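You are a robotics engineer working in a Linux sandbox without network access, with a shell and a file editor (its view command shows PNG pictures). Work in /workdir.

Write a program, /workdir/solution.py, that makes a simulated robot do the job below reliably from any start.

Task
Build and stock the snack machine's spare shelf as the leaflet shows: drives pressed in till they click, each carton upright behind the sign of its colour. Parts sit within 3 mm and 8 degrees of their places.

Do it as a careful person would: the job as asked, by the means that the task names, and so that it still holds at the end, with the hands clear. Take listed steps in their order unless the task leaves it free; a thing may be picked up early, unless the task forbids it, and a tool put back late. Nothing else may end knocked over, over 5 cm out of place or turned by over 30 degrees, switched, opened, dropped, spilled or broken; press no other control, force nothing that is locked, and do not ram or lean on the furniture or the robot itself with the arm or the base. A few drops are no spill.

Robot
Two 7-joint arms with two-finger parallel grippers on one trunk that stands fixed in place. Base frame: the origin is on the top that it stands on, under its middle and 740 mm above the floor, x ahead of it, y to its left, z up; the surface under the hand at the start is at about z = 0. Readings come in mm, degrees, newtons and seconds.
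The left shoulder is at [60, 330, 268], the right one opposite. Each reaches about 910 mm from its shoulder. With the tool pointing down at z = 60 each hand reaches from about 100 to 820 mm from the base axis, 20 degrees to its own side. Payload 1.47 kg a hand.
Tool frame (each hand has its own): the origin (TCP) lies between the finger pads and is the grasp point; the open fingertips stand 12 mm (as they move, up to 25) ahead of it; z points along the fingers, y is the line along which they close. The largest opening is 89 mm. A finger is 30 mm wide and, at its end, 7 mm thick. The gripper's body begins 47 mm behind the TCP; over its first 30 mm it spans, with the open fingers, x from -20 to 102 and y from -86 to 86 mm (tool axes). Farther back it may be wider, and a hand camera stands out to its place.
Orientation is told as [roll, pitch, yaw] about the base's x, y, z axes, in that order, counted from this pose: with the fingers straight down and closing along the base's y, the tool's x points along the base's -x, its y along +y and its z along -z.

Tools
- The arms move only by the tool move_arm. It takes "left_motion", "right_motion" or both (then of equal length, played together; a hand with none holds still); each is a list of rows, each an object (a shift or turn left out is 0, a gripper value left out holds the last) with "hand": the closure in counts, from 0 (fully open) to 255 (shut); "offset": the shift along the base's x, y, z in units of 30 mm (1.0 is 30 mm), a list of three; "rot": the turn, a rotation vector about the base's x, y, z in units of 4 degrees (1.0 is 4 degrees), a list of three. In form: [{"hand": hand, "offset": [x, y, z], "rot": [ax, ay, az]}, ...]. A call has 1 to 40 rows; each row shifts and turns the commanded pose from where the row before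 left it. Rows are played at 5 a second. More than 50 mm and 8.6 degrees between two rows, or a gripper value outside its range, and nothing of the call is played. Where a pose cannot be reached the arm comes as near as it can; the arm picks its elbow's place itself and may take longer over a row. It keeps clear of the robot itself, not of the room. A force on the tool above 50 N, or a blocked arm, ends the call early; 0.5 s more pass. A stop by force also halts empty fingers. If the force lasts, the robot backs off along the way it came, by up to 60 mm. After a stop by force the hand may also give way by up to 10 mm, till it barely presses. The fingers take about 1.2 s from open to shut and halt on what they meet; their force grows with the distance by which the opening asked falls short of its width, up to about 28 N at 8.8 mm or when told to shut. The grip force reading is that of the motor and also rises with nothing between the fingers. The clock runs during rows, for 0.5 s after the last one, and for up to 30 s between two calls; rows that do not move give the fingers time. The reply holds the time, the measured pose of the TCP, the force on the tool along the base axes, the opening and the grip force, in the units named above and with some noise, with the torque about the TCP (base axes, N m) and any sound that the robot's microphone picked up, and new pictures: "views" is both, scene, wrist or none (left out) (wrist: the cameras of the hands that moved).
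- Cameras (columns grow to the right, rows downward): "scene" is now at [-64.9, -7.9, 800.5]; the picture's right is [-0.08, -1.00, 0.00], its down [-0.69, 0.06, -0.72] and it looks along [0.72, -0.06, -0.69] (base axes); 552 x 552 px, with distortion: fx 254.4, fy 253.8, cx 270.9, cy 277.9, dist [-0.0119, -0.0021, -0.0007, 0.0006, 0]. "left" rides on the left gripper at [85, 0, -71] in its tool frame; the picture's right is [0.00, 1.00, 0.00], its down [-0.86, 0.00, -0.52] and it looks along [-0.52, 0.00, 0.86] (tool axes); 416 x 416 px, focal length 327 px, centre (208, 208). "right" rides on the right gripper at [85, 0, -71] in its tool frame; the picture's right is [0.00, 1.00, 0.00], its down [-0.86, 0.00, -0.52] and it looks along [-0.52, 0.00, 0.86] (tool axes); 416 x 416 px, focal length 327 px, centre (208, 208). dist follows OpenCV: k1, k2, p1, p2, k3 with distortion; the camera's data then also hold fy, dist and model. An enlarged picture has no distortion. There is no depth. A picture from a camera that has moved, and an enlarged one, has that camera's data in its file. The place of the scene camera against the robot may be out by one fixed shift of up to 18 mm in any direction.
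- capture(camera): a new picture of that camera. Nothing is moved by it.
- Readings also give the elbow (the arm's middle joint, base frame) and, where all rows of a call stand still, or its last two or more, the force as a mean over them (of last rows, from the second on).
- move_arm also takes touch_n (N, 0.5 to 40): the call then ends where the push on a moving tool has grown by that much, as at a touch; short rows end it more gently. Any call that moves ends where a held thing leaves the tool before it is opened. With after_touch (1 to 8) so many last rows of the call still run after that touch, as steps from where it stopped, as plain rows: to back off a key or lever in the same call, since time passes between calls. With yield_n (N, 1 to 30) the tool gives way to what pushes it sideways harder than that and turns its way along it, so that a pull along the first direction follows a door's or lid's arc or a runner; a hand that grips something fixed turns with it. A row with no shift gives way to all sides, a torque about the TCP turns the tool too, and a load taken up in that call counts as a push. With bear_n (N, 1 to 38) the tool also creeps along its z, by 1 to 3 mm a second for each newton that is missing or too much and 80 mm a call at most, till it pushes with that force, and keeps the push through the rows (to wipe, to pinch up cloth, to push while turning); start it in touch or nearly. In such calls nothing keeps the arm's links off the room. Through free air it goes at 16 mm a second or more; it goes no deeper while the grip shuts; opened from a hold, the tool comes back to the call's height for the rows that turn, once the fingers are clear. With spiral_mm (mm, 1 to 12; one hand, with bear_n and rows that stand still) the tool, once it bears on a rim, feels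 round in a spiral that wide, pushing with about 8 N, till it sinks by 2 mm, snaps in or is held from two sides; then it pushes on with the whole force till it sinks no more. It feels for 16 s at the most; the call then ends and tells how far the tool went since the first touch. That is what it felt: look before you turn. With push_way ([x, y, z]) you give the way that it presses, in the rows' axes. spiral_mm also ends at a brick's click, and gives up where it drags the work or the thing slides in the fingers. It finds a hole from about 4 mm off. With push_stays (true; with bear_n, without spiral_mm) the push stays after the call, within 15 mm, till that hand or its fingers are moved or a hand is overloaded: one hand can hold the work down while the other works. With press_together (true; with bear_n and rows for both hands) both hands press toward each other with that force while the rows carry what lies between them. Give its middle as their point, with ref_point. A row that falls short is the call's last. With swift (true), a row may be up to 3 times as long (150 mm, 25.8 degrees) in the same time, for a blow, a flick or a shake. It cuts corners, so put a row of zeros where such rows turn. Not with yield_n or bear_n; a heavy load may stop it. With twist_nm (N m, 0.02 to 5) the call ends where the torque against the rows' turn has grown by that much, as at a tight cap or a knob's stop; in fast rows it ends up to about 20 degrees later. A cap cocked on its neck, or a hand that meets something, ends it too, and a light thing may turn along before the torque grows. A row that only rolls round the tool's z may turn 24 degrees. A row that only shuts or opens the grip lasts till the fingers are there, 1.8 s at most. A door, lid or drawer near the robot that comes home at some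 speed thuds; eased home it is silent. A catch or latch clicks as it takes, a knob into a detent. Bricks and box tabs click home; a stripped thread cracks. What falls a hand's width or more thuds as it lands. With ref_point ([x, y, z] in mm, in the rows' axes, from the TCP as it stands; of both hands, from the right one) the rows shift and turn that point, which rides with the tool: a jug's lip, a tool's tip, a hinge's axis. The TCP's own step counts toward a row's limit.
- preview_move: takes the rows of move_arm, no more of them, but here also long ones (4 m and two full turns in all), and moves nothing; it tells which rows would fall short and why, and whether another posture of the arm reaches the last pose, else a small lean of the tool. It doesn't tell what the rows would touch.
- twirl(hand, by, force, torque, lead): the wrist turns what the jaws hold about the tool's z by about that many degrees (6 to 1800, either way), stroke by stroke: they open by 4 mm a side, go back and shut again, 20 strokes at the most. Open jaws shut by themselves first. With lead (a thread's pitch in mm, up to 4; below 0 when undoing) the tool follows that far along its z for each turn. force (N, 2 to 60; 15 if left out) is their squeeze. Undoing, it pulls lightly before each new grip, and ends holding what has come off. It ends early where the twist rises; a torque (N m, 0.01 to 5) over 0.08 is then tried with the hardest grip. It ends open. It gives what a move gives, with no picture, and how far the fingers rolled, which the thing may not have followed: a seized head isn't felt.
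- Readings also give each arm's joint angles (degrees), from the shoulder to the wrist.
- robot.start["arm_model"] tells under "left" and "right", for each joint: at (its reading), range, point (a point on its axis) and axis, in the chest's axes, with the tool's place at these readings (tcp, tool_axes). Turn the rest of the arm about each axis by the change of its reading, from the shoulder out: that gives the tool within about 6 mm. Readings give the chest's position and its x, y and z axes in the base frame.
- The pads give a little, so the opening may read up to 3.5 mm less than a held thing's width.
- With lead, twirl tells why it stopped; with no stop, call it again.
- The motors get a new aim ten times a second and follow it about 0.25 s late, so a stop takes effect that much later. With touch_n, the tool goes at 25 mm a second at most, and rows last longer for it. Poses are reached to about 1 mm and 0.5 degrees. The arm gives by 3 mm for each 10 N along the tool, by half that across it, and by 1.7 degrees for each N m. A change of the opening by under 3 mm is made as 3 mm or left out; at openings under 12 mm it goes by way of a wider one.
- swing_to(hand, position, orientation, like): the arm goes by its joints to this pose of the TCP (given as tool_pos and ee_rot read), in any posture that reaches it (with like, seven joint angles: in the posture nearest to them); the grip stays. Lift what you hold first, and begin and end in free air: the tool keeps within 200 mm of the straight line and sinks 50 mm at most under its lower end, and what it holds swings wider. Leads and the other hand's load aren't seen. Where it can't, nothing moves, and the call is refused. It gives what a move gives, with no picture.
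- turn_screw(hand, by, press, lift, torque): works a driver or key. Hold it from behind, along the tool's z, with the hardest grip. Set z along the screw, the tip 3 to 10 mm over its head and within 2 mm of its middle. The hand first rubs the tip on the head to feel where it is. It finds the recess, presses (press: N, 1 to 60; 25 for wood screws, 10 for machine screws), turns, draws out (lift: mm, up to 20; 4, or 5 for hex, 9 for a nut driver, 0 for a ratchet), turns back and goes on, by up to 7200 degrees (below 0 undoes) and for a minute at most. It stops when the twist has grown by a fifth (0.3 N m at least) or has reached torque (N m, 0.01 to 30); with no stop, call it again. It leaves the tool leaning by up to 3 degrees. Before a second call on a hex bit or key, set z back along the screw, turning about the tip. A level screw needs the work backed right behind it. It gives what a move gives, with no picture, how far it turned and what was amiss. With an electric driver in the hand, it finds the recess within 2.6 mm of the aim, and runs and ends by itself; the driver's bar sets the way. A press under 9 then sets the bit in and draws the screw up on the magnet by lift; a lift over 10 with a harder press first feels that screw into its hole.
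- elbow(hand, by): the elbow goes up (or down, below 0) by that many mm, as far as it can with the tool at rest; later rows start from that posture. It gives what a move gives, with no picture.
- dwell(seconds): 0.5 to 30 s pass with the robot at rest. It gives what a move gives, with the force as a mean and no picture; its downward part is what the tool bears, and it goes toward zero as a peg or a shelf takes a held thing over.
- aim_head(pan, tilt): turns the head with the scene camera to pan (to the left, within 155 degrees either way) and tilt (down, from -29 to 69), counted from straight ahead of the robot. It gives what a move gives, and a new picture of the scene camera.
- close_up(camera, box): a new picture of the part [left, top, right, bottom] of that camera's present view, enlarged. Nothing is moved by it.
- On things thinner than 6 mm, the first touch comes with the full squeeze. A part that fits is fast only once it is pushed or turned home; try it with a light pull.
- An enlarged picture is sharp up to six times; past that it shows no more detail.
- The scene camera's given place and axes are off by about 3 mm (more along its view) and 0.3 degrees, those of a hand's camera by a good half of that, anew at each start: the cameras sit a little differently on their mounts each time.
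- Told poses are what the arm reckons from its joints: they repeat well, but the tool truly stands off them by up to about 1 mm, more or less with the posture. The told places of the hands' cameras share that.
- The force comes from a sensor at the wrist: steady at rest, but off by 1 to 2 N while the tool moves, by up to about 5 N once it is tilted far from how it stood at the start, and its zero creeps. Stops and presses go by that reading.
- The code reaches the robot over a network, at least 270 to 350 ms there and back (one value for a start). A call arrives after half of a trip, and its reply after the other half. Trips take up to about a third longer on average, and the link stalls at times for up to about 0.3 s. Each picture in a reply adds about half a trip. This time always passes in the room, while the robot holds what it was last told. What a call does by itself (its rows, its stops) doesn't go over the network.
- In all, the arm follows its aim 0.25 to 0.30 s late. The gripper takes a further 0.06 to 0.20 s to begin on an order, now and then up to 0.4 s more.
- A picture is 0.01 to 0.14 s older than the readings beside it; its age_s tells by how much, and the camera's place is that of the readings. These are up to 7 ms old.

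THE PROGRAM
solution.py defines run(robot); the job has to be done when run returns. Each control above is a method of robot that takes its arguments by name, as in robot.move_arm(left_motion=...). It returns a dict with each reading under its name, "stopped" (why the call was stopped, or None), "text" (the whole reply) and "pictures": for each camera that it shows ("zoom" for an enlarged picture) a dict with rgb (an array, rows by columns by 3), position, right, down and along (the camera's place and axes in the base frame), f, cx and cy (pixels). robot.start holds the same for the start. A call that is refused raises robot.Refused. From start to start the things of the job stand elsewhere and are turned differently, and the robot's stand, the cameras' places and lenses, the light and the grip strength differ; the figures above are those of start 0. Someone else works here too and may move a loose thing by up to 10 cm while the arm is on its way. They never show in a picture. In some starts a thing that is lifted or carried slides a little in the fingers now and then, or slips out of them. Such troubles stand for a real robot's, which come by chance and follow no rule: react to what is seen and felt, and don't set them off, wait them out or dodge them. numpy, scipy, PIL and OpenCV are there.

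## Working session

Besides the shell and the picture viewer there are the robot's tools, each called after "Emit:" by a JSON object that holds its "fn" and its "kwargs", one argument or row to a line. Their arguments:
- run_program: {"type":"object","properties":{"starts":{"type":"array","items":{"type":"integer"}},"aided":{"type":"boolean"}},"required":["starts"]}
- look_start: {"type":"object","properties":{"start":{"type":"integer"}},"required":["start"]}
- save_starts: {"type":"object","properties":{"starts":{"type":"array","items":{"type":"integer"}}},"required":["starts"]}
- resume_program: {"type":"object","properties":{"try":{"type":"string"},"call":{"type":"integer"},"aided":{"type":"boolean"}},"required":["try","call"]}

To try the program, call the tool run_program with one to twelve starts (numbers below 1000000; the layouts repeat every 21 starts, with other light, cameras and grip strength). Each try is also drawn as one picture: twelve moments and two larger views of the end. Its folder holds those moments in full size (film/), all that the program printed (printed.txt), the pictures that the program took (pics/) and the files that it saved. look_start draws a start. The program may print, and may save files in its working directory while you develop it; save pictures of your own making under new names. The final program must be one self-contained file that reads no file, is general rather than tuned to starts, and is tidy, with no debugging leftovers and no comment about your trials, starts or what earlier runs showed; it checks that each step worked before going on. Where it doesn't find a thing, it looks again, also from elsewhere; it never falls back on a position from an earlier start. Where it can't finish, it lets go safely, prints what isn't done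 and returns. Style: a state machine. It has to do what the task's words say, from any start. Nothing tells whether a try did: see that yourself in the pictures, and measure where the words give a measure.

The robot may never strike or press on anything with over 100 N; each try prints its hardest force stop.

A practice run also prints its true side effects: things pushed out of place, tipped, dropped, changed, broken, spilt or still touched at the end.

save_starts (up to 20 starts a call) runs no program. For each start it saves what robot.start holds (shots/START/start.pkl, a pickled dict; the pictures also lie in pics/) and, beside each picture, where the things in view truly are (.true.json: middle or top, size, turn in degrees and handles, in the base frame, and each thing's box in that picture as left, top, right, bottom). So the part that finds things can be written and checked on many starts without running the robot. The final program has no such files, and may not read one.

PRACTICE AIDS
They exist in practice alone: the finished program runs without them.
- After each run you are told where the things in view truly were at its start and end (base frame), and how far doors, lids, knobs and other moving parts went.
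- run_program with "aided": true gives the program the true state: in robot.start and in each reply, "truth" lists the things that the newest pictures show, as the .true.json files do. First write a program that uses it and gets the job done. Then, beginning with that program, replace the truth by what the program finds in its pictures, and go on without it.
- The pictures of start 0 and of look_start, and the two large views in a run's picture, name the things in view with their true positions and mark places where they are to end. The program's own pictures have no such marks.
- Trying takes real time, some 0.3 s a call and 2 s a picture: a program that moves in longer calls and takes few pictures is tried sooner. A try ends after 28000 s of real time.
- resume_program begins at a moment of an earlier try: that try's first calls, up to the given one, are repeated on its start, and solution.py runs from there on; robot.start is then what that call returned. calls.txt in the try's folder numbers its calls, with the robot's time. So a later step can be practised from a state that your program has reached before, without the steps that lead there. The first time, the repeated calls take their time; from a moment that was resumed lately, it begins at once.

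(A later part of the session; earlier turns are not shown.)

```bash
cd /workdir; cat src/f_plan.py
```

```text
# ---------------------------------------------------------------- planning

CRUISE = 120.0  # empty hands pass this high over the table
HEADROOM = 22.0  # loads pass this high over what is under them
STAND_OFF = 90.0  # a hand comes to and leaves a hand-over along its fingers, by this much


class Relief:
    """The heights of bodies, and of the ground that they stand on, on a grid of 1 mm."""

    CORNER, SIZE = np.array([0, -850]), np.array([950, 1700])

    def __init__(self, bodies, ground=0.0):
        self.heights, self.widened = np.full(self.SIZE, ground, np.float32), {}
        for body in bodies:
            for corners, planes in zip(body.shape.corners, body.shape.planes):
                self.add(apply(body.pose, corners), planes @ inverse(body.pose))

    def add(self, corners, planes):
        low = np.clip(np.floor(corners[:, :2].min(0) - self.CORNER), 0, self.SIZE - 1).astype(int)
        high = np.clip(np.ceil(corners[:, :2].max(0) - self.CORNER), 0, self.SIZE - 1).astype(int) + 1
        x, y = np.ogrid[low[0]:high[0], low[1]:high[1]]
        top = np.full(high - low, corners[:, 2].max())
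        for a, b, c, d in planes[planes[:, 2] > 0.2]:
            top = np.minimum(top, -(a * (x + self.CORNER[0]) + b * (y + self.CORNER[1]) + d) / c)
        under = np.zeros(high - low, np.uint8)
        paint(under, (corners[:, :2] - self.CORNER - low)[:, ::-1], 1)
        patch = self.heights[low[0]:high[0], low[1]:high[1]]
        np.maximum(patch, top * under, out=patch, casting="unsafe")

    def under(self, points, margin):
        """The greatest height within this margin of each point."""
        if margin not in self.widened:
            outline = cv2.MORPH_ELLIPSE if margin < 10 else cv2.MORPH_RECT
            self.widened[margin] = cv2.dilate(self.heights, cv2.getStructuringElement(outline, (2 * margin + 1,) * 2))
        cells = np.clip(points[:, :2] - self.CORNER + 0.5, 0, self.SIZE - 1).astype(int)
        return self.widened[margin][cells[:, 0], cells[:, 1]]

    def room(self, points, margin):
        return float((points[:, 2] - self.under(points, margin)).min())

    def tightness(self, points):
        """What it costs to bring these points down from above; infinite if they would touch something."""
        cost = math.inf
        for margin, price in ((1, 2.5), (3, 0.7), (5, 0.25), (9, 0.0)):
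            if self.room(points, margin) < 1.5:
                break
            cost = price
        return cost


class Hold:
    """A way to hold a part: `tool` is the tool's pose in the part's frame.

    A hold that `skims` takes a lying plate by its edges, with the fingertips down on what it lies on.
    """

    def __init__(self, tool, width, cost, skims=False):
        self.tool, self.width, self.cost, self.skims = tool, width, cost, skims
        self.feelers = apply(tool, gripper_corners(self.opening(3.5)))

    def opening(self, gap):
        return round(min(max(self.width + 2 * gap, 13), WIDEST))


def both_ways(tips, aside, axis, ahead, width, cost, skims=False):
    """The two holds, half a turn of the wrist apart, whose fingertips end at this point."""
    return [Hold(frame(tips - ahead * tip_length(width), np.column_stack([aside * side, axis * side, ahead])),
                 width, cost, skims) for side in (1, -1)]


def face_holds(kind):
    """Pinches all round each pair of faces, with their cost: small, shallow or lopsided contacts cost more."""
    for index, ranges, dislike in kind.faces:
        axis, width, centre = np.eye(3)[index], round(np.ptp(ranges[index])), ranges.mean(1)
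        lines = [np.arange(a + 0.5, b, 1.0) if k != index else centre[k:k + 1] for k, (a, b) in enumerate(ranges)]
        face = np.stack(np.meshgrid(*lines), -1).reshape(-1, 3) - centre
        for angle in range(0, 360, 10):
            ahead = turn(axis, angle) @ (Y if index == 2 else -Z)
            aside = np.cross(axis, ahead)
            along, across = face @ ahead, face @ aside
            for offset in np.array([0, -0.3, 0.3, -0.7, 0.7]) * min(across.max(), 60):
                strip = np.abs(across - offset) < 14
                for depth in (9, 14.5, 21, 28):
                    tip = along[strip].min() + depth
                    touch = face[strip & (along < tip - 1)]
                    if len(touch) >= 60 and tip <= along.max() + 6:
                        lopsided = abs((touch.mean(0) + centre - kind.shape.centre) @ aside)
                        cost = dislike + 200 / len(touch) + (28 - depth) / 14 + lopsided / 30 + abs(offset) / 60
                        yield from both_ways(centre + aside * offset + ahead * tip, aside, axis, ahead, width, cost)


def edge_holds(kind):
    """Pinches of a plate across its edges, square to it or askew for one that lies at a slope."""
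    size = kind.shape.high - kind.shape.low
    for index, normal, slope in itertools.product((0, 2), (Y, -Y), (0, -15, 15, -30, 30)):
        if size[index] < 70:
            aside = np.cross(np.eye(3)[index], normal)
            axis, ahead = turn(aside, slope) @ np.eye(3)[index], turn(aside, slope) @ normal
            tips = kind.shape.centre + ahead * (((kind.shape.vertices - kind.shape.centre) @ ahead).max() - 1.8)
            half = size[2 - index] / 2
            for offset in [*np.linspace(8 - half, half - 8, 2 * int((half - 8) / 12) + 3), half + 2, -half - 2]:
                if abs(offset) < 100:
                    cost = 1 + abs(offset) / 35 + abs(slope) / 10 + 1.5 * (abs(offset) > half)
                    yield from both_ways(tips + aside * offset, aside, axis, ahead, round(size @ np.abs(axis)), cost, True)


def top_holds(kind):
    """Pinches from straight above, all along an upright plate."""
    half, thickness, top = kind.shape.high * (1, 2, 1)
    for offset, depth in itertools.product(np.linspace(15 - half, half - 15, 9), (14, 8)):
        yield from both_ways(offset * X + (top - depth) * Z, -X, Y, -Z, round(thickness), abs(offset) / 100 + 10 / depth)


@functools.cache
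def holds_for(kind):
    return list(face_holds(kind)) + (list(edge_holds(kind)) if kind.thin else [])


@functools.cache
def go_together(giver, taker):
    """Whether two grippers keep clear of each other while one takes a part from the other."""
    between = inverse(taker.tool) @ giver.tool
    points = apply(between, gripper_points(giver.width, giver.opening(6)))
    return 55 < angle_between(between[:3, 2], Z) < 140 and all(
        shape.gap(points + away, 15) > least for away in (0, 20 * Z, 45 * Z, -20 * between[:3, 2], -45 * between[:3, 2])
        for shape, least in ((finger_shape(taker.opening(8)), 6), (finger_shape(taker.width), 6), (HAND, 12)))


def way_out(tool):
    """The direction in which open fingers leave a part: as nearly upward as lies between them."""
    return unit(Z - tool[:3, 1] * tool[2, 1])


class Transfer:
    """One carry: an arm takes the part with a hold and puts it down at a pose, which may be its place."""

    def __init__(self, arm, hold, take_opening, leave_opening, target, cost, final=False):
        self.arm, self.hold, self.target, self.cost, self.final = arm, hold, target, cost, final
        self.take_opening, self.leave_opening = take_opening, leave_opening
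        self.relay = None  # the other arm's carry, if the target is where that one takes the part over


# Shut fingers come down by a lying plate's edge at `start` and push it along with their narrow side.
Nudge = collections.namedtuple("Nudge", "arm start shift")


class Planner:
    """Plans how to bring one part to its place past the other bodies, setting it down on the way if need be."""

    GOOD_ENOUGH, EXTRA_CARRY, LAST_RESORT, STEEPEST, PATIENCE = 5.0, 2.0, 17.0, 72, 1500

    def __init__(self, part, arms, relief, goals, spots, shunned):
        self.part, self.arms, self.relief, self.goals = part, arms, relief, goals
        self.holds = [hold for hold in holds_for(part.kind) if hold not in shunned]
        self.tools = np.array([hold.tool for hold in self.holds])
        self.costs = np.array([hold.cost for hold in self.holds])
        self.feelers = np.array([hold.feelers for hold in self.holds])
        self.spots = spots
        self.known = {}

    def rough(self, pose, comfort):
        """For each arm and hold, the cost of its tilt with the part at this pose; infinite if plainly impossible."""
        tools = pose @ self.tools
        tilts = np.degrees(np.arccos(np.clip(-tools[:, 2, 2], -1, 1)))
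        raised = tools + frame(Z * CRUISE) - np.eye(4)
        fits = np.array([arm.chain.slack(raised) > 10 for arm in self.arms])
        fits &= (tilts < self.STEEPEST) & (np.abs(tools[:, 2, 1]) < 0.6)
        rest = np.flatnonzero(fits.any(0))
        points = apply(pose, self.feelers[rest].reshape(-1, 3))
        blocked = (points[:, 2] - self.relief.under(points, 1) < 1.5).reshape(len(rest), self.feelers.shape[1]).any(1)
        fits[:, rest[blocked]] = False
        return np.where(fits, (tilts / comfort) ** 2, np.inf)

    def clears_part(self, pose, tool, hold, opening):
        """Whether the gripper gets to and from the hold without brushing the part itself."""
        shape, out = self.part.shape, way_out(tool) @ pose[:3, :3]
        fingers, shut = (apply(hold.tool, finger_shape(width).skin) for width in (opening, hold.width + 2))
        return (shape.gap(shut, 3) > 0.3 and shape.gap(apply(hold.tool, HAND.skin), 3) > 1
                and HAND.gap(apply(inverse(hold.tool), shape.skin), 3) > 1
                and all(shape.gap(fingers + out * rise, 3) > 1.5 for rise in (0, 6, 12, 20, 30, 45)))

    def room_for(self, pose, hold, gaps):
        """The cost and the opening for the gripper to be at the part at this pose."""
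        key = (pose.tobytes(), hold, gaps)
            tool, options = pose @ hold.tool, []
            for gap, price in gaps:
                points = apply(tool, gripper_points(hold.width, hold.opening(gap)))
                if abs(tool[2, 1]) > 0.05:
                    points = np.vstack([points, points + 30 * way_out(tool)])
                options.append((price + self.relief.tightness(points) * (0.7 + gap / 20), hold.opening(gap)))
            self.known[key] = next((option for option in sorted(options) if option[0] < math.inf
                                    and self.clears_part(pose, tool, hold, option[1])), (math.inf, None))

    def reach_cost(self, arm, pose, hold):
        key = (pose.tobytes(), hold, arm)
            tool = pose @ hold.tool
            self.known[key] = arm.strain(tool)
            if self.known[key] < math.inf:
                self.known[key] = max(self.known[key], arm.strain(shifted(tool, Z * CRUISE)))

    def taking(self, start, hold):
        gaps = ((14, 0), (8, 0.2), (4, 0.6)) if self.part.kind.thin and not hold.skims else ((8, 0), (4, 0.6))
        return self.room_for(start, hold, gaps)

    def leaving(self, target, hold):
        return self.room_for(target, hold, ((6, 0), (3.5, 0.2)))

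    def transfer(self, start, targets, comfort, limit):
        """The cheapest carry from a pose to one of the targets, if there is one below the limit."""
        best, taking = None, self.costs + self.rough(start, 35)
        if taking.min() >= limit or not targets:
            return None
        bounds = np.array([taking + self.rough(target, comfort) for target in targets])
        order = np.argsort(bounds, axis=None)[:self.PATIENCE]
        for which, side, index in zip(*np.unravel_index(order, bounds.shape)):
            arm, hold, target, cost = self.arms[side], self.holds[index], targets[which], bounds[which, side, index]
            if cost >= limit:
                break
            cost += self.taking(start, hold)[0] + (0.0 if arm.sign * (start[1, 3] - target[1, 3]) > 0 else 0.5)
            cost += self.leaving(target, hold)[0] if cost < limit else 0
            for pose in (start, target):
                cost += self.reach_cost(arm, pose, hold) if cost < limit else 0
            if cost < limit:
                best = Transfer(arm, hold, self.taking(start, hold)[1], self.leaving(target, hold)[1], target, cost)
                limit = cost - 0.1
        return best

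    def ends(self, arm, poses, comfort, room, count):
        """The cheapest holds of one arm on the part at any of these poses, as (cost, hold, pose)."""
        bounds = np.array([self.costs + self.rough(pose, comfort)[self.arms.index(arm)] for pose in poses])
        found = []
        for which, index in zip(*np.unravel_index(np.argsort(bounds, axis=None)[:self.PATIENCE], bounds.shape)):
            hold, pose, cost = self.holds[index], poses[which], bounds[which, index]
            if cost == math.inf or len(found) == count:
                break
            cost += room(pose, hold)[0]
            cost += self.reach_cost(arm, pose, hold) if cost < math.inf else 0
            found += [(cost, hold, pose)] if cost < math.inf else []
        return found

    def has_end(self):
        """Whether a hand can put the part in its place at all."""
        return any(self.goals and self.ends(arm, self.goals, 15, self.leaving, 1) for arm in self.arms)

    def meeting(self, holds):
        """The cost and the part's pose for the left and the right hand to have these two holds on it at once."""
        left, right = (hold.tool[:3, 2] for hold in holds)
        down, across = unit(left + right), unit(right - left)
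        axes = np.array([np.cross(across, -down), across, -down])
        options = []
        for y, yaw in itertools.product((0, -90, 90), (0, -30, 30)):
            pose = frame((510, y, 0), turn(Z, yaw) @ axes)
            points = np.vstack([apply(pose @ hold.tool, gripper_corners(hold.width)) for hold in holds]
                               + [apply(pose, self.part.shape.vertices)])
            pose = shifted(pose, Z * (CRUISE - points[:, 2].min()))
            options.append((sum(arm.strain(shifted(pose @ hold.tool, -back * pose[:3, :3] @ hold.tool[:3, 2]))
                                for arm, hold in zip(self.arms, holds) for back in (0, STAND_OFF)), pose))
            if options[-1][0] < 0.5:
                break
        return min(options, key=lambda option: option[0])

    def relay(self, start, limit):
        """The cheapest way for one arm to take the part and hand it to the other, which puts it in its place."""
        pairs, price = [], self.EXTRA_CARRY if self.part.kind.handed else self.LAST_RESORT
        for giver, taker in (self.arms, self.arms[::-1]):
            takes = self.ends(giver, [start], 35, self.taking, 24)
            leaves = self.ends(taker, self.goals, 15, self.leaving, 60) if takes and self.goals else []
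            pairs += [(a[0] + b[0] + price, giver, a[1], taker, b[1], b[2]) for a in takes for b in leaves]
        best = None
        for cost, giver, first, taker, second, goal in sorted(pairs, key=lambda pair: pair[0]):
            if cost < limit and go_together(first, second):
                strain, pose = self.meeting((first, second)[::giver.sign])
                if cost + strain < limit:
                    limit = cost + strain - 0.1
                    best = Transfer(giver, first, self.taking(start, first)[1], first.opening(6), pose, cost + strain)
                    best.relay = Transfer(taker, second, second.opening(8), self.leaving(goal, second)[1], goal, 0, final=True)
        return best

    def nearest_rest(self, pose):
        """The way of lying on the table that is most like this pose."""
        rests = [ON_FRONT, ON_BACK] if self.part.kind.thin else self.part.kind.rests + [ON_BACK, ON_SIDES[1]]
        return max(rests, key=lambda rest: rest[2] @ pose[2, :3])

    def stages(self, axes):
        """Poses with these axes, turned every way, on the free spots."""
        for x, y in self.spots:
            level = float(self.relief.under(np.array([[x, y]]), 1)[0])
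            poses = [resting(self.part.shape, spin @ axes, x, y, level) for spin in spins(0, 360, 30)]
            feet = np.vstack([apply(pose, self.part.shape.vertices) for pose in poses])
            if level <= TRAY_TOP and np.ptp([*self.relief.under(feet, 12), *self.relief.under(feet, 1), level]) < 1:
                yield poses

    def plan(self, start=None, carries=3):
        """The first carry of the cheapest way found from this pose or the present one; its cost is that of the whole way."""
        start = self.part.pose if start is None else start
        best = self.transfer(start, self.goals, 15, 12)
        if best:
            best.final = True
        if self.part.kind.handed and not (best and best.cost < self.GOOD_ENOUGH):
            best = self.relay(start, best.cost if best else 20) or best
        if carries == 1 or best and best.cost < (12 if self.part.kind.thin or best.relay else self.GOOD_ENOUGH):
            return best
        if not self.has_end():
            return None
        nearest = self.nearest_rest(start)
        options = [(UPRIGHT, 1)] + [(nearest, carries - 1)] * (nearest is not UPRIGHT and carries > 2)
        options += [(rest, 2) for rest in self.part.kind.rests[1:3] if carries > 2 and rest is not nearest]
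        for axes, further in [(nearest, 1)] if self.part.kind.thin else options:
            found = 0
            for poses in itertools.islice(self.stages(axes), 40):
                first = self.transfer(start, poses, 35, (best.cost if best else 30) - self.EXTRA_CARRY - 0.5)
                rest = first and self.plan(first.target, further)
                if rest and (not best or first.cost + rest.cost + self.EXTRA_CARRY < best.cost):
                    best, first.cost = first, first.cost + rest.cost + self.EXTRA_CARRY
                found += bool(rest)
                if found == (5 if further == 1 else 2):
                    break
            if best and best.cost < 11:
                break
        if not self.part.kind.handed and not (best and best.cost < self.LAST_RESORT):
            best = self.relay(start, best.cost if best else 2 * self.LAST_RESORT) or best
        return best

    def aside(self, slots):
        """A carry that sets the part into one of these slots, or else down on a spot well away, or None."""
        start = self.part.pose
        stages = (poses for poses in self.stages(self.nearest_rest(start)) if math.dist(poses[0][:2, 3], start[:2, 3]) > 200)
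        choices = itertools.chain([slots], itertools.islice(stages, 40))
        return next(filter(None, (self.transfer(start, poses, 35, 12) for poses in choices)), None)

    def righting(self):
        """The cheapest way to pinch a plate upright that leans in its slot, or None."""
        pose, options = self.part.pose, []
        for hold in top_holds(self.part.kind):
            costs, openings = zip(self.leaving(pose, hold), self.leaving(self.part.astride, hold))
            for arm in self.arms if max(costs) < math.inf else ():
                cost = hold.cost + max(costs) + self.reach_cost(arm, pose, hold) - arm.sign * pose[1, 3] / 500
                options.append(Transfer(arm, hold, min(openings), min(openings), pose, cost, final=True))
        return min((option for option in options if option.cost < math.inf), key=lambda option: option.cost, default=None)

    def bedding(self, pose):
        """The points of a plate but for its rim, which may well lie against something."""
        shape = self.part.shape
        return apply(pose, np.clip(shape.skin, shape.low + (3, 0, 3), shape.high - (3, 0, 3)))

    def slides(self, start):
        """Pushes by which a lying plate runs into nothing, as (where the fingertips start, their shift, the plate's poses).

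        Pushed in the middle of an edge it slides; pushed near the end of a long edge it swings about its other end.
        """
        shape, least = self.part.shape, min(self.relief.room(self.bedding(start), 1), 0) - 2
        spots = [(X, 0), (-X, 0), *itertools.product((Z, -Z), (0, 0.7, -0.7))]
        for (edge, share), slant in itertools.product(spots, (0, -8, 8, -20, 20, -40, 40)):
            point, pivot = apply(start, shape.centre + (shape.high - shape.centre) * [edge + share * X, -share * X])
            way, poses = turn(Z, slant) @ unit(start[:3, :3] @ -edge * (1, 1, 0)), []
            for distance in range(5, 46 if share or abs(slant) > 20 else 151, 5):
                swing = aligning(unit((point - pivot) * (1, 1, 0)), unit((point + way * distance - pivot) * (1, 1, 0)))
                poses.append((frame(pivot - swing @ pivot, swing) if share else frame(way * distance)) @ start)
                points = self.bedding(poses[-1])[shape.skin[:, 0] * share >= 0]
                if self.relief.room(points, 1) < least or not 330 < points[:, 0].mean() < 650:
                    break
                if distance % 15 == 0:
                    yield point - way * (20 + abs(slant) / 8) - Z * shape.high[1], way * (distance + 5), (poses[-1], poses[-3])

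    def ease_at(self, pose):
        """The cost of taking a plate that has come to lie level at about this pose."""
        shape, level = self.part.shape, aligning(pose[:3, 1] * np.sign(pose[2, 1]), Z) @ pose[:3, :3]
        pose = resting(shape, level, *apply(pose, shape.centre)[:2], 0)
        pose = shifted(pose, -Z * self.relief.room(self.bedding(pose), 1))
        return min((end[0] for arm in self.arms for end in self.ends(arm, [pose], 35, self.taking, 2)), default=math.inf)

    def pushes(self, tips, shift):
        """The nudges by which the fingertips can go from here by this shift, each with its cost."""
        for arm, side in itertools.product(self.arms[::1 if tips[1] > 0 else -1], (1, -1)):
            first = frame(tips + Z * tip_length(0), np.column_stack([side * unit(shift), np.cross(side * unit(shift), Z), -Z]))
            points = np.vstack([apply(shifted(first, shift * share), gripper_points(0, 0)) for share in np.linspace(0, 1, 8)])
            cost = 2 * self.relief.tightness(points[points[:, 2] > tips[2] + 20])
            if (cost < math.inf and self.relief.room(points, 1) > -1.5
                    and all(arm.strain(shifted(first, by)) < 3 for by in (0 * Z, shift, CRUISE * Z))):
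                yield cost, Nudge(arm, first, shift)

    def nudge(self, start):
        """How best to push a plate out from where the fingers find no room at its edges, or None."""
        options, lying = [], self.part.kind.thin and abs(start[2, 1]) > 0.85
        for tips, shift, (after, short) in self.slides(start) if lying and self.has_end() else ():
            for price, push in itertools.islice(self.pushes(tips, shift), 1):
                cost, length = self.ease_at(after), np.linalg.norm(shift)
                cost += min(2, self.ease_at(short) - cost) + angle_of(inverse(start) @ after) / 30 if cost < math.inf else 0
                options.append((price + min(cost + length / 70, 20 - length / 70), push))
        return min(options, key=lambda option: option[0])[1] if options else None
```

```bash
cd /workdir; awk '$2>640 && $2<830' runs/033_start475/calls.txt | tr '\n' ';' | sed 's/ s / /g'; echo; awk '$2>1180' runs/033_start475/calls.txt | tr '\n' ';' | sed 's/ s / /g'; echo; ls runs/033_start475/pics | grep png | tr '\n' ' ' | sed 's/.png//g' | cut -c1500-
```

```text
299 640.4 close_up;300 647.2 move_arm;301 653.1 move_arm;302 654.2 move_arm;303 655.4 swing_to;304 656.6 move_arm;305 657.2 close_up;306 658.5 move_arm;307 663.4 move_arm;308 665.3 move_arm;309 666.8 move_arm;310 670.0 move_arm;311 671.8 move_arm;312 674.6 move_arm;313 675.0 close_up;314 675.6 close_up;315 680.0 move_arm;316 681.2 move_arm;317 684.6 move_arm;318 685.8 move_arm;319 689.2 move_arm;320 690.4 move_arm;321 699.9 move_arm;322 700.4 close_up;323 700.9 close_up;324 704.8 move_arm;325 705.9 move_arm;326 709.3 move_arm;327 710.4 move_arm;328 719.1 move_arm;329 719.5 close_up;330 720.1 close_up;331 724.7 move_arm;332 727.4 swing_to;333 728.6 move_arm;334 732.0 move_arm;335 733.2 move_arm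;336 735.9 move_arm;337 737.0 move_arm;338 738.8 swing_to;339 739.9 move_arm;340 748.0 move_arm;341 748.3 close_up;342 748.9 close_up;343 753.8 close_up;344 754.4 close_up;345 758.9 move_arm;346 760.7 swing_to;347 761.8 move_arm;348 765.2 move_arm;349 766.3 move_arm;350 769.1 move_arm;351 770.3 move_arm;352 772.1 swing_to;353 773.2 move_arm;354 781.6 move_arm;355 781.9 close_up;356 782.6 close_up;357 792.0 move_arm;358 793.2 move_arm;359 793.7 close_up;360 795.1 move_arm;361 799.4 move_arm;362 801.4 move_arm;363 803.0 move_arm;364 806.0 move_arm;365 811.3 move_arm;366 813.1 swing_to;367 814.3 move_arm;368 814.9 close_up;369 815.4 close_up;370 817.6 move_arm;371 820.7 move_arm;372 822.0 move_arm;373 822.5 close_up;374 823.1 close_up;375 825.3 move_arm;376 828.3 move_arm;
542 1181.3 move_arm;543 1188.7 move_arm;544 1190.2 move_arm;545 1191.9 move_arm;546 1193.1 move_arm;547 1193.7 close_up;548 1199.7 move_arm;549 1203.4 move_arm;550 1204.5 move_arm;551 1208.0 move_arm;552 1209.2 move_arm;553 1218.8 move_arm;554 1220.0 move_arm;555 1223.1 move_arm;556 1224.3 move_arm;557 1231.1 move_arm;558 1235.5 move_arm;559 1236.6 move_arm;560 1239.8 move_arm;561 1241.1 move_arm;562 1248.5 move_arm;563 1248.8 close_up;564 1249.4 close_up;565 1253.9 move_arm;566 1256.4 swing_to;567 1257.5 move_arm;568 1261.0 move_arm;569 1262.3 move_arm;570 1265.0 move_arm;571 1266.1 move_arm;572 1267.9 swing_to;573 1269.0 move_arm;574 1276.9 move_arm;575 1277.2 close_up;576 1277.9 close_up;577 1280.6 close_up;578 1281.2 close_up;579 1285.8 move_arm;580 1287.5 swing_to;581 1288.7 move_arm;582 1292.1 move_arm;583 1293.2 move_arm;584 1296.1 move_arm;585 1297.2 move_arm;586 1299.0 swing_to;587 1300.2 move_arm;588 1307.7 move_arm;589 1308.1 close_up;590 1308.7 close_up;591 1316.3 move_arm;592 1317.5 move_arm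;593 1320.9 move_arm;594 1322.1 move_arm;595 1333.8 move_arm;596 1334.9 move_arm;597 1338.2 move_arm;598 1339.3 move_arm;599 1345.7 move_arm;
452_zoom 453_zoom 458_right 460_zoom 461_zoom 465_right 466_zoom 473_right 474_zoom 475_zoom 478_right 480_zoom 481_zoom 486_right 487_zoom 488_zoom 492_right 493_zoom 501_zoom 502_zoom 505_right 507_right 510_right 512_zoom 513_zoom 515_right 516_zoom 524_right 525_zoom 526_zoom 530_right 531_zoom 532_zoom 537_right 538_zoom 539_zoom 542_left 543_zoom 549_left 550_zoom 553_left 554_zoom 560_left 561_zoom 563_left 564_zoom 570_left 571_zoom 574_left 575_zoom 580_left 581_zoom 583_left 584_zoom 591_left 592_zoom 595_left 596_zoom 601_left 602_zoom 605_right 607_right 609_right 611_right 615_left 617_left 619_zoom 620_zoom 623_right 625_right 629_right 631_zoom 632_zoom 633_zoom 634_zoom 637_right 639_right 644_right 646_zoom 647_zoom 649_right 651_right 653_right 655_right 
```

```bash
cd /workdir; cat src/g_cell.py
```

```text
# ---------------------------------------------------------------- the robot among the things

DECK_DRIFT = spread(4, 4, 0.02, 0.005, 0.005, 1.0)
IN_PLACE = spread(1, 1, 0.4, 2, 1, 1.5)
IN_PLAY = spread(0.8, 0.5, 0.4, 3, 1, 0.7)
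FIXED = spread(*[0.01] * 6)
CLUTTER_HEIGHT = 50.0  # how high the things are taken to be that have no part in the job


class Cell:
    """The robot, and what it has seen of the things around it."""

    def __init__(self, robot):
        self.robot, self.readings = robot, robot.start
        self.head, self.panorama = Camera(), None
        self.deck, self.leaflet = Body(DECK, None, "deck"), Body(LEAFLET, None, "leaflet")
        self.tray, self.rack = self.trays = [Body(PLAIN_TRAY, None, "tray"), Body(RACK_TRAY, None, "rack")]
        self.left, self.right = self.arms = [Arm(self, "left"), Arm(self, "right")]
        self.sounds, self.emptied, self.trays_seen, self.clutter = "", [], None, 0.0
        self.parts = [Part(kind, colour) for kind in KINDS.values() for colour in kind.shapes
                      for _ in range(len(PLACES[kind.name]) // len(kind.shapes))]

    def call(self, name, **arguments):
        reply = getattr(self.robot, name)(**arguments)
        if "left_tool_pos" in reply:
            self.readings = reply
        self.sounds += str(reply.get("heard") or "")
        for arm in self.arms:
            if arm.held:
                arm.held.pose = arm.pose @ arm.grip
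        return reply

    def bodies(self, *less):
        things = [self.deck, self.leaflet, self.tray, self.rack] + self.parts
        return [thing for thing in things if thing.pose is not None and thing not in less]

    def scenery(self, *less):
        return [TABLE] + self.bodies(*less)

    # ---- moving

    def relief_for(self, arm):
        """What a load has to pass over, if all of that is known."""
        if arm.held and all(part.pose is not None for part in self.parts):
            return Relief(self.bodies(arm.held, self.leaflet), self.clutter)
        return None

    def aloft(self, arm, pose, relief=None):
        """This tool pose, raised so far that the hand and its load clear everything."""
        points = apply(pose, arm.bulk)
        cruise = max([CRUISE] + [body.vertices[:, 2].max() + 17 for body in self.bodies(arm.held, self.leaflet)])
        rise = max(0.0, HEADROOM - relief.room(points, 30) if relief else cruise - points[:, 2].min())
        while gap_to_sheet(self.leaflet, points + Z * rise) < 30:
            rise += 15
        return shifted(pose, Z * rise)

    def travel(self, arm, goal, opening=None, stay_up=False):
        """Go up, across and down to a pose, with the other arm out of the way. Tells whether the hand got there.

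        Where rows would bring the arm's links too near something, the rest of the way is gone by the joints.
        """
        for other in self.arms:
            if other is not arm and goal is not arm.rest and not other.held:
                self.park(other)
        arm.square_up(arm.aim)
        relief = self.relief_for(arm)
        end = self.aloft(arm, goal, relief) if stay_up else goal
        way = [arm.aim] + straight(arm.aim, end, 40, arm.spin_to(end), None if arm.held else arm.chain.shoulder)
        heights = np.array([self.aloft(arm, pose, relief)[2, 3] for pose in way])
        heights = maximum_filter1d(heights, 3, mode="nearest") if relief else heights
        heights = np.minimum(np.maximum.accumulate(heights), np.maximum.accumulate(heights[::-1])[::-1])
        corners = [arm.aim] + [shifted(pose, Z * (z - pose[2, 3])) for pose, z in zip(way, heights)] + [end]
        poses = [pose for a, b in zip(corners, corners[1:]) if np.abs(a - b).max() > 1e-3 for pose in straight(a, b, 48)]
        whole = poses + straight(end, goal)
        safe = arm.safe_rows(whole)
        if arm.follow(poses[:safe] or [arm.aim], opening)["stopped"]:
            return False
        if safe < len(whole) or not arm.is_at(end, 12):
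            arm.move(self.aloft(arm, arm.aim))
            arm.swing(self.aloft(arm, end), goal)
        arm.square_up(goal)
        if not arm.is_at(end) and math.dist(arm.pose[:2, 3], end[:2, 3]) < 15:
            arm.move(end)
        return arm.is_at(end, 5)

    def park(self, arm):
        if not arm.is_at(arm.rest, 10):
            self.travel(arm, arm.rest)

    def free_spot(self, arm, pose):
        """The tool's pose for setting its load down, turned as at this pose, where nothing else stands."""
        relief, tool = Relief(self.bodies(arm.held), self.clutter), pose @ inverse(arm.grip)
        options = []
        for x, y in itertools.product(range(380, 621, 40), arm.sign * np.arange(0, 521, 40)):
            points = apply(tool, arm.bulk) + (x - pose[0, 3], y - pose[1, 3], 0)
            over = shifted(tool, (x - pose[0, 3], y - pose[1, 3], -relief.room(points, 25)))
            options.append((over[2, 3] + abs(y) / 50 + 10 * arm.strain(shifted(over, CRUISE * Z)), over))
        return min(options, key=lambda option: option[0])[1]

    # ---- looking

    def look_at(self, arm, point, distance, yaw, pitch):
        """A view of the point, from the nearest direction to the given one that the arm can take."""
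        for swing, lean in itertools.product((0, 25, -25, 50, -50, 80, -80, 120, -120), (pitch, 0, -15)):
            pose = self.aloft(arm, looking_at(point, distance, yaw + swing, lean))
            if arm.strain(pose) < 2:
                self.travel(arm, pose, None if arm.held else WIDEST)
                return arm.look()
        return None

    def look_round(self, point, distance, first_yaw=90, sides=2):
        """Views of a point from several sides, by the nearer hand."""
        arm = self.left if point[1] > 0 else self.right
        views = [self.look_at(arm, point, distance, arm.sign * (first_yaw + 90 * side), 8) for side in range(sides)]
        return [view for view in views if view]

    def look_closer(self, part):
        """Views of a fitted part from that side of the deck on which no carton can hide it."""
        yaw = yaw_of(self.deck.pose) + (90 if part.place[1, 3] < -20 else -90)
        arm = self.left if part.centre[1] + 200 * math.sin(math.radians(yaw)) > 0 else self.right
        views = [self.look_at(arm, part.centre, 240, yaw + aside, 8) for aside in (-40, 40)]
        return [view for view in views if view]

    def zoom(self, point, radius, arm=None):
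        """An enlarged view of the surroundings of a point, from this arm's camera or else from the head."""
        wide = arm.wide if arm else self.panorama
        if arm:
            wide.told = arm.pose @ arm.bracket
        half = min(wide.f * radius / wide.local(point)[2], wide.size.min() / 2 - 1)
        middle = np.clip(wide.project(point), half, wide.size - half - 1)
        corners = [int(round(value)) for value in (*(middle - half), *(middle + half))]
        picture = self.call("close_up", camera=arm.side if arm else "scene", box=corners)["pictures"]["zoom"]
        hands = [other.fingers for other in self.arms] + [Body(HAND, other.pose) for other in self.arms if other is not arm]
        hands += [limb for other in self.arms if other is not arm for limb in other.limbs]
        return View(picture, wide.camera, wide.told if arm else told_pose(picture), hands, self.trays)

    def post_witness(self, busy, pose):
        """Bring the free hand to where its camera sees the face of a thin part at this pose. Gives that arm, or None."""
        arm = self.left if busy is self.right else self.right
        point = apply(pose, 30 * Z)
        taken = np.vstack([busy.skeleton(busy.pose), busy.skeleton(shifted(busy.pose, point - busy.pose[:3, 3]))])
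        options = []
        for bearing, distance in itertools.product(arm.sign * np.arange(40, 141, 10), (430, 500)):
            tool = looking_at(point, distance, bearing + 180, -22)
            cost = arm.strain(tool) + 3 * abs(turn(Z, bearing)[:, 0] @ pose[:3, 0]) ** 2 + distance / 500
            if cost < math.inf and self.aloft(arm, tool)[2, 3] < tool[2, 3] + 1 and cdist(arm.skeleton(tool), taken).min() > 170:
                options.append((cost, tool))
        if not options:
            return None
        self.travel(arm, min(options, key=lambda option: option[0])[1], WIDEST)
        return arm

    def views_of(self, part, arm, witness=None):
        """Views of a part from the hand that is at it, from the head and from a witness."""
        views = [arm.look(), self.zoom(part.centre, 160)]
        return views + ([self.zoom(part.centre, max(110, part.shape.radius + 30), witness)] if witness else [])

    def overview(self):
        """Views from the head of both halves of the table."""
        for arm in self.arms:
            if not arm.held:
                self.park(arm)
        if self.panorama is None:
            picture = self.call("aim_head", pan=0, tilt=57)["pictures"]["scene"]
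            self.panorama = View(picture, self.head, told_pose(picture))
        return [self.zoom((480, y, 0), 380) for y in (310, -310)]

    # ---- the deck, the trays and the leaflet

    def spot_deck(self, views):
        sights = [(view, open_labels(view, [])) for view in views]
        self.deck.pose = matches(DECK, spins(0, 360, 4), sights, (500, 0, 3.5), (170, 330), 4)[0][1]

    def match_deck(self, view, reach):
        yaw = yaw_of(self.deck.pose)
        self.deck.pose = matches(DECK, spins(yaw - 6, yaw + 7, 1.5), [(view, open_labels(view, []))],
                                 (*self.deck.pose[:2, 3], 3.5), reach, 2)[0][1]

    def calibrate_hand(self, arm):
        """Settle how the hand's camera sits, from three views of the deck."""
        sides = ((170, 0), (90, 22), (10, 0)) if arm is self.left else ((-150, 5), (-70, 22), (10, 0))
        views = [self.look_at(arm, self.deck.centre, 290, yaw, pitch) for yaw, pitch in sides]
        if None in views:
            return False
        arm.camera.mount = np.eye(4)
        self.match_deck(views[1], 40)
        tools = [view.extra[0].pose for view in views]
        return calibrate(arm.camera, ON_MOUNT, views, self.deck, LYING_FLAT, [TABLE], tools) > 0.6

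    def calibrate_head(self, views, seen):
        """Settle where the head's camera is, given where it first showed the deck."""
        told = views[0].told
        self.head.mount = inverse(told) @ shifted(told, self.deck.pose[:3, 3] - seen[:3, 3]) @ self.head.mount
        return calibrate(self.head, ON_HEAD, views, self.deck, FIXED, [TABLE]) > 0.5

    def spot_trays(self, views):
        """The poses in which these views from the head show the plain tray and the rack."""
        sights, poses = [(view, open_labels(view, [self.deck])) for view in views], []
        for tray, y in ((self.tray, 330), (self.rack, -300)):
            body = Body(tray.shape, matches(PLAIN_TRAY, spins(-20, 21, 2), sights, (490, y, 0), (120, 220), 4)[0][1])
            fit(body, views, [TABLE, self.deck], LYING_FLAT, spans=(6, 4, 2))
            poses.append(body.pose)
        return poses

    def inspect(self, tray):
        """Look closely at a tray and at what is on it."""
        views = self.look_round(tray.centre + 15 * Z, *((330, 45) if tray is self.rack else (400, 90)))
        fit(tray, views, [TABLE, self.deck], LYING_FLAT, spans=(8, 4, 2))
        self.refresh(views)

    def follow_trays(self):
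        """See from the head whether a tray was pushed; what stood on it has then gone along."""
        earlier, self.trays_seen = self.trays_seen, self.spot_trays(self.overview())
        for tray, before, now in zip(self.trays, earlier, self.trays_seen):
            move = now @ inverse(before)
            if np.linalg.norm(apply(move, tray.vertices) - tray.vertices, axis=1).max() > 3:
                for part in self.parts:
                    if part.place is None and part.pose is not None and level_at([tray], *part.centre[:2]):
                        part.pose = move @ part.pose
                self.emptied = [move @ slot for slot in self.emptied] if tray is self.rack else self.emptied
                tray.pose = move @ tray.pose
                self.inspect(tray)

    def spot_leaflet(self):
        view = self.zoom((200, 0, 60), 400)
        sights = [(view, open_labels(view, [self.deck]))]
        self.leaflet.pose = resting(LEAFLET, np.eye(3), 200, 0, 0)
        for reach in (150, 30):
            self.leaflet.pose = matches(LEAFLET, spins(-24, 25, 3), sights, (*self.leaflet.centre[:2], 0), reach, 5)[0][1]
        fit(self.leaflet, [view], [TABLE], LYING_FLAT, spans=(10, 6, 3))

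    def map_clutter(self):
        """Mark where the head sees neither the bare table nor a known thing: something else lies there, or the table ends."""
        if any(part.pose is None for part in self.parts):
            return
        cells = np.moveaxis(np.mgrid[2:Relief.SIZE[0]:5, 2:Relief.SIZE[1]:5], 0, -1) + Relief.CORNER
        strange = np.zeros(cells.shape[:2], np.uint8)
        for view in self.overview():
            pixels = np.round(view.project(np.pad(cells, ((0, 0), (0, 0), (0, 1))))).astype(int)
            seen = view.inside(pixels)
            labels = open_labels(view, self.bodies())[pixels[seen, 1], pixels[seen, 0]]
            strange[seen] |= ~np.isin(labels, [LABELS.index("table"), LABELS.index("hidden")])
        strange = cv2.dilate(cv2.erode(strange, np.ones((5, 5))), np.ones((7, 7)))
        self.clutter = CLUTTER_HEIGHT * np.kron(strange, np.ones((5, 5), np.float32))

    def carry_along(self):
        """Keep the fitted parts with the deck."""
        for part in self.parts:
            if part.place is not None:
                part.pose = self.deck.pose @ part.place

    def find_deck(self):
        """Look for the deck anew, from the head and then from close by."""
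        self.spot_deck(self.overview())
        self.carry_along()
        arm = next((arm for arm in self.arms if arm.held), None) or (self.left if self.deck.centre[1] > 0 else self.right)
        view = self.look_at(arm, self.deck.centre, 300, arm.sign * 90, 15)
        return view is not None and self.follow_deck([view])

    def follow_deck(self, views):
        """Refit the deck on these views; false if it isn't where it was."""
        before, fits = self.deck.pose, []
        for shift in (0 * X, 7 * Y, -7 * Y, 7 * X, -7 * X):
            self.deck.pose = before @ frame(shift)
            self.carry_along()
            fits.append((fit(self.deck, views, self.scenery(), DECK_DRIFT, spans=(7, 4, 3)), self.deck.pose))
            if fits[0][0] > 0.72:
                break
        share, pose = max(fits, key=lambda found: found[0])
        self.deck.pose = pose if share > 0.5 else before
        self.carry_along()
        return share > 0.5

    def fit_with_deck(self, part, views, expected, about, deviation, spans):
        """Fit a part and the deck together, trusting the first view's pose. Gives the share of the part's outline found."""
        others, unknowns = drifting(views[1:])
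        views, part.pose = views[:1] + others, expected
        unknowns += [(self.deck, self.deck.pose, frame(self.deck.centre), DECK_DRIFT), (part, expected, about, deviation)]
        for span in spans:
            outlines = [(body, Outline(view, body, self.scenery(), spacing).search(min(span, widest)))
                        for body, spacing, widest in ((part, 3, 12), (self.deck, 6, 5)) for view in views]
            adjust(unknowns, outlines, span / 2.5)
        found = np.concatenate([outline.agreement(part.pose, 2) for _, outline in outlines[:len(views)]])
        return found.sum() / max(len(found), 20)

    def sight_load(self, arm, views, grip):
        """Measure how the held part, first taken with this grip, now sits in the fingers; it may have slid down."""
        fits, deck = [], self.deck.pose
        guesses = [(arm.held.pose, (4, 3, 2.5), 0.03)]
        guesses += [(shifted(arm.pose @ grip, -slid * way_out(arm.pose)), (10, 6, 4, 2.5), -slid / 150) for slid in (0, 7, 14, 21)]
        for expected, spans, favour in guesses:
            self.deck.pose = deck
            share = self.fit_with_deck(arm.held, views, expected, arm.pose, IN_FINGERS, spans)
            fits.append((share + favour, arm.held.pose, self.deck.pose))
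            if max(found[0] for found in fits) > (0.75 if len(fits) > 1 else 0.98):
                break
        share, arm.held.pose, self.deck.pose = max(fits, key=lambda found: found[0])
        arm.grip = inverse(arm.pose) @ arm.held.pose
        self.carry_along()
        return share

    # ---- the parts

    def slot_of(self, part):
        """The slot of the rack in which a part stands, or None."""
        slots = [self.rack.pose @ slot for slot in RACKS.get(part.kind.name, ())]
        return next((slot for slot in slots if np.linalg.norm(slot[:3, 3] - part.pose[:3, 3]) < 9 and part.pose[2, 2] > 0.9), None)

    def free_slots(self, part):
        """The poses in which the part could stand in the rack."""
        slots = [self.rack.pose @ slot @ flip for slot in RACKS.get(part.kind.name, ()) for flip in part.kind.flips]
        loose = Relief([other for other in self.parts if other.pose is not None])
        return [slot for slot in slots if not loose.under(apply(slot, part.shape.skin), 3).any()]

    def open_slots(self, part, views):
        """The slots of the deck, well seen in these views, into which a thin part may have fallen."""
        return [slot for slot in (self.deck.pose @ place for place in PLACES[part.kind.name])
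                if sum(view.inside(view.project(apply(slot, part.shape.vertices))).all() for view in views) > 1
                and all(np.linalg.norm(body.pose[:3, 3] - slot[:3, 3]) > 8 for body in self.bodies())]

    def stands_in(self, part, slot, views):
        """Whether a part stands or leans in this slot; sets its pose."""
        for lean, play, least in ((0, 0.5, 0.68), (14, 4, 0.82), (-14, 4, 0.82)):
            part.pose = slot @ frame(5 * Z, turn(X, lean)) @ frame(-5 * Z)
            if fit(part, views, self.scenery(part), spread(0.6, 0.6, 0.1, play, 0.05, 0.5), part.pose, (5, 3, 2), True) > least:
                return True
        return False

    def confirm(self, part, views, least=0.5):
        """Whether a loose part still lies where it was seen, by this share of its outline; refines its pose."""
        before, slot = part.pose, self.slot_of(part)
        if slot is not None:
            found = self.stands_in(part, slot, views) or part.colour in LANE_COLOURS and self.tinted(part, slot, views)
        else:
            share = settle(part, views, self.scenery(part))
            found = (share > least and clearance(part, self.scenery(part)) > -7
                     and (share > 0.9 or part.colour == "steel" or self.colour_share(part, views) > 0.15))
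        part.pose = part.pose if found else before
        return found

    def tinted(self, part, pose, views):
        """Whether the part's colour shows at this pose, which it is then given."""
        part.pose = pose
        return self.colour_share(part, views) > 0.3

    @staticmethod
    def colour_share(part, views):
        score, area = support_for(part, [(view, open_labels(view, [])) for view in views])
        return score / max(area, 1.0)

    def count_rack(self, views):
        """Find the thin parts in the slots of the rack."""
        for name, slots in RACKS.items():
            for slot in [self.rack.pose @ slot for slot in slots]:
                missing = [Part(part.kind, part.colour, slot) for part in self.parts
                           if part.kind.name == name and part.pose is None]
                taken = [body.pose for body in self.bodies(self.rack)] + self.emptied
                if not missing or any(np.linalg.norm(pose[:3, 3] - slot[:3, 3]) < 15 for pose in taken):
                    continue
                best = max(missing, key=lambda part: self.colour_share(part, views))
                if (name != "sign" or self.colour_share(best, views) > 0.1) and self.confirm(best, views):
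                    next(part for part in self.parts if part.name == best.name and part.pose is None).pose = best.pose

    def seeds_for(self, part, views):
        """Places where these views show patches of the part's colour that nothing known accounts for."""
        known = self.bodies(self.tray, self.rack, self.deck)
        label = {"black": "dark", "steel": "light", "white": "light"}.get(part.colour, part.colour)
        seeds = []
        for seed in blobs([(view, open_labels(view, known, part.colour)) for view in views], label, 0.7 * part.shape.high[2], 200):
            seeds += [seed] if all(np.linalg.norm(seed - other) > 25 for other in seeds) else []
        return seeds

    def pick_out(self, views):
        """Find the missing parts that these views show."""
        for part in sorted(self.parts, key=lambda part: -np.prod(part.shape.high - part.shape.low)):
            if part.pose is not None:
                continue
            others = self.scenery()
            if part.kind.thin:
                locate_plate(part, views, others, self.open_slots(part, views))
            else:
                finds = [(locate(part, views, others, seed), part.pose) for seed in self.seeds_for(part, views)[:5]]
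                part.pose = max(finds, key=lambda find: find[0])[1] if finds else None
            if part.pose is not None and (part.kind.thin or part.kind.marks):
                tell_top(part, views, others)

    def refresh(self, views):
        """Bring the loose parts up to date with these views."""
        for part in self.parts:
            if part.place is None and part.pose is not None:
                showing = [view for view in views if view.inside(view.project(part.vertices), 8).all()
                           and len(Outline(view, part, self.scenery()).points) > 20]
                if showing and not self.confirm(part, showing):
                    part.lose()
        self.count_rack(views)
        self.pick_out(views)

    def search(self, part):
        """Look for a missing part: where it was, then wherever the head sees its colour, then all over."""
        def places():
            if part.last_seen is not None:
                yield part.last_seen, 280, 30, 3
                yield part.last_seen, 380, 75, 3
            for seed in self.seeds_for(part, self.overview())[:4]:
                yield seed, 300, 45, 2
            for y in (400, 130, -130, -400):
                yield (500, y, 20), 400, 20, 3

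        self.follow_trays()
        for place in places() if part.pose is None else ():
            self.refresh(self.look_round(*place))
            if part.pose is not None:
                break
        return part.pose is not None

    def is_over_deck(self, part):
        return any(level_at([self.deck], *vertex[:2]) for vertex in part.vertices)

    def is_covered(self, part):
        """Whether a loose part lies over much of this one."""
        points = apply(part.pose, part.shape.skin)
        loose = Relief([other for other in self.parts if other.place is None and other.pose is not None])
        return np.mean(loose.under(points, 15) > points[:, 2]) > 0.2

    def measure_lean(self, part, views):
        """How far the top of a fitted plate stands off to its back if it plainly leans in its slot, else 0."""
        deck, top, fits = self.deck.pose, part.shape.high[2], []
        for lean, favour in ((0, 0.03), (8, 0), (-8, 0)):
            foot = part.pose @ frame(3 * Z)
            share = self.fit_with_deck(part, views, foot @ frame(axes=turn(X, lean)) @ frame(-3 * Z), foot, IN_PLAY, (4, 3, 2.5))
            fits.append((share + favour, apply(inverse(self.deck.pose @ part.place) @ part.pose, top * Z)[1]))
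            self.deck.pose = deck
            self.carry_along()
        share, off = max(fits)
        return off if share > 0.65 and max(2.9, 0.09 * top) < abs(off) < 0.17 * top else 0.0

    def sits_right(self, part, views):
        """Whether a fitted part shows in its place. A plate that leans there counts, and its lean is noted."""
        if not views:
            return False
        share = self.fit_with_deck(part, views, part.pose, frame(part.centre), IN_PLACE, (5, 3, 2.5))
        off = difference(part.pose, self.deck.pose @ part.place, frame(part.centre))
        self.carry_along()
        part.lean = self.measure_lean(part, views) if part.kind.thin else 0.0
        end_up = abs(off[2]) + abs(off[4]) * part.shape.high[0]
        return bool(part.lean or share > 0.55 and np.linalg.norm(off[:3]) < 3.5 and end_up < 5.5
                    and np.linalg.norm(off[3:]) < math.radians(8))
```

```bash
cd /workdir; cat > mt475.py <<'EOF'
import cv2,numpy as np,glob
fs=sorted(glob.glob('runs/033_start475/pics/*.png'),key=lambda f:int(f.split('/')[-1].split('_')[0]))
sel=[f for f in fs if 623<=int(f.split('/')[-1].split('_')[0])<=644]
ims=[]
for f in sel[:9]:
    im=cv2.resize(cv2.imread(f),(416,416)); cv2.putText(im,f.split('/')[-1],(4,14),0,.5,(0,255,255),1); ims.append(im)
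while len(ims)%3: ims.append(ims[0]*0)
cv2.imwrite('v/m475.png',np.vstack([np.hstack(ims[i:i+3]) for i in range(0,len(ims),3)]))
EOF
python3 mt475.py
```

```text
(no output)
```

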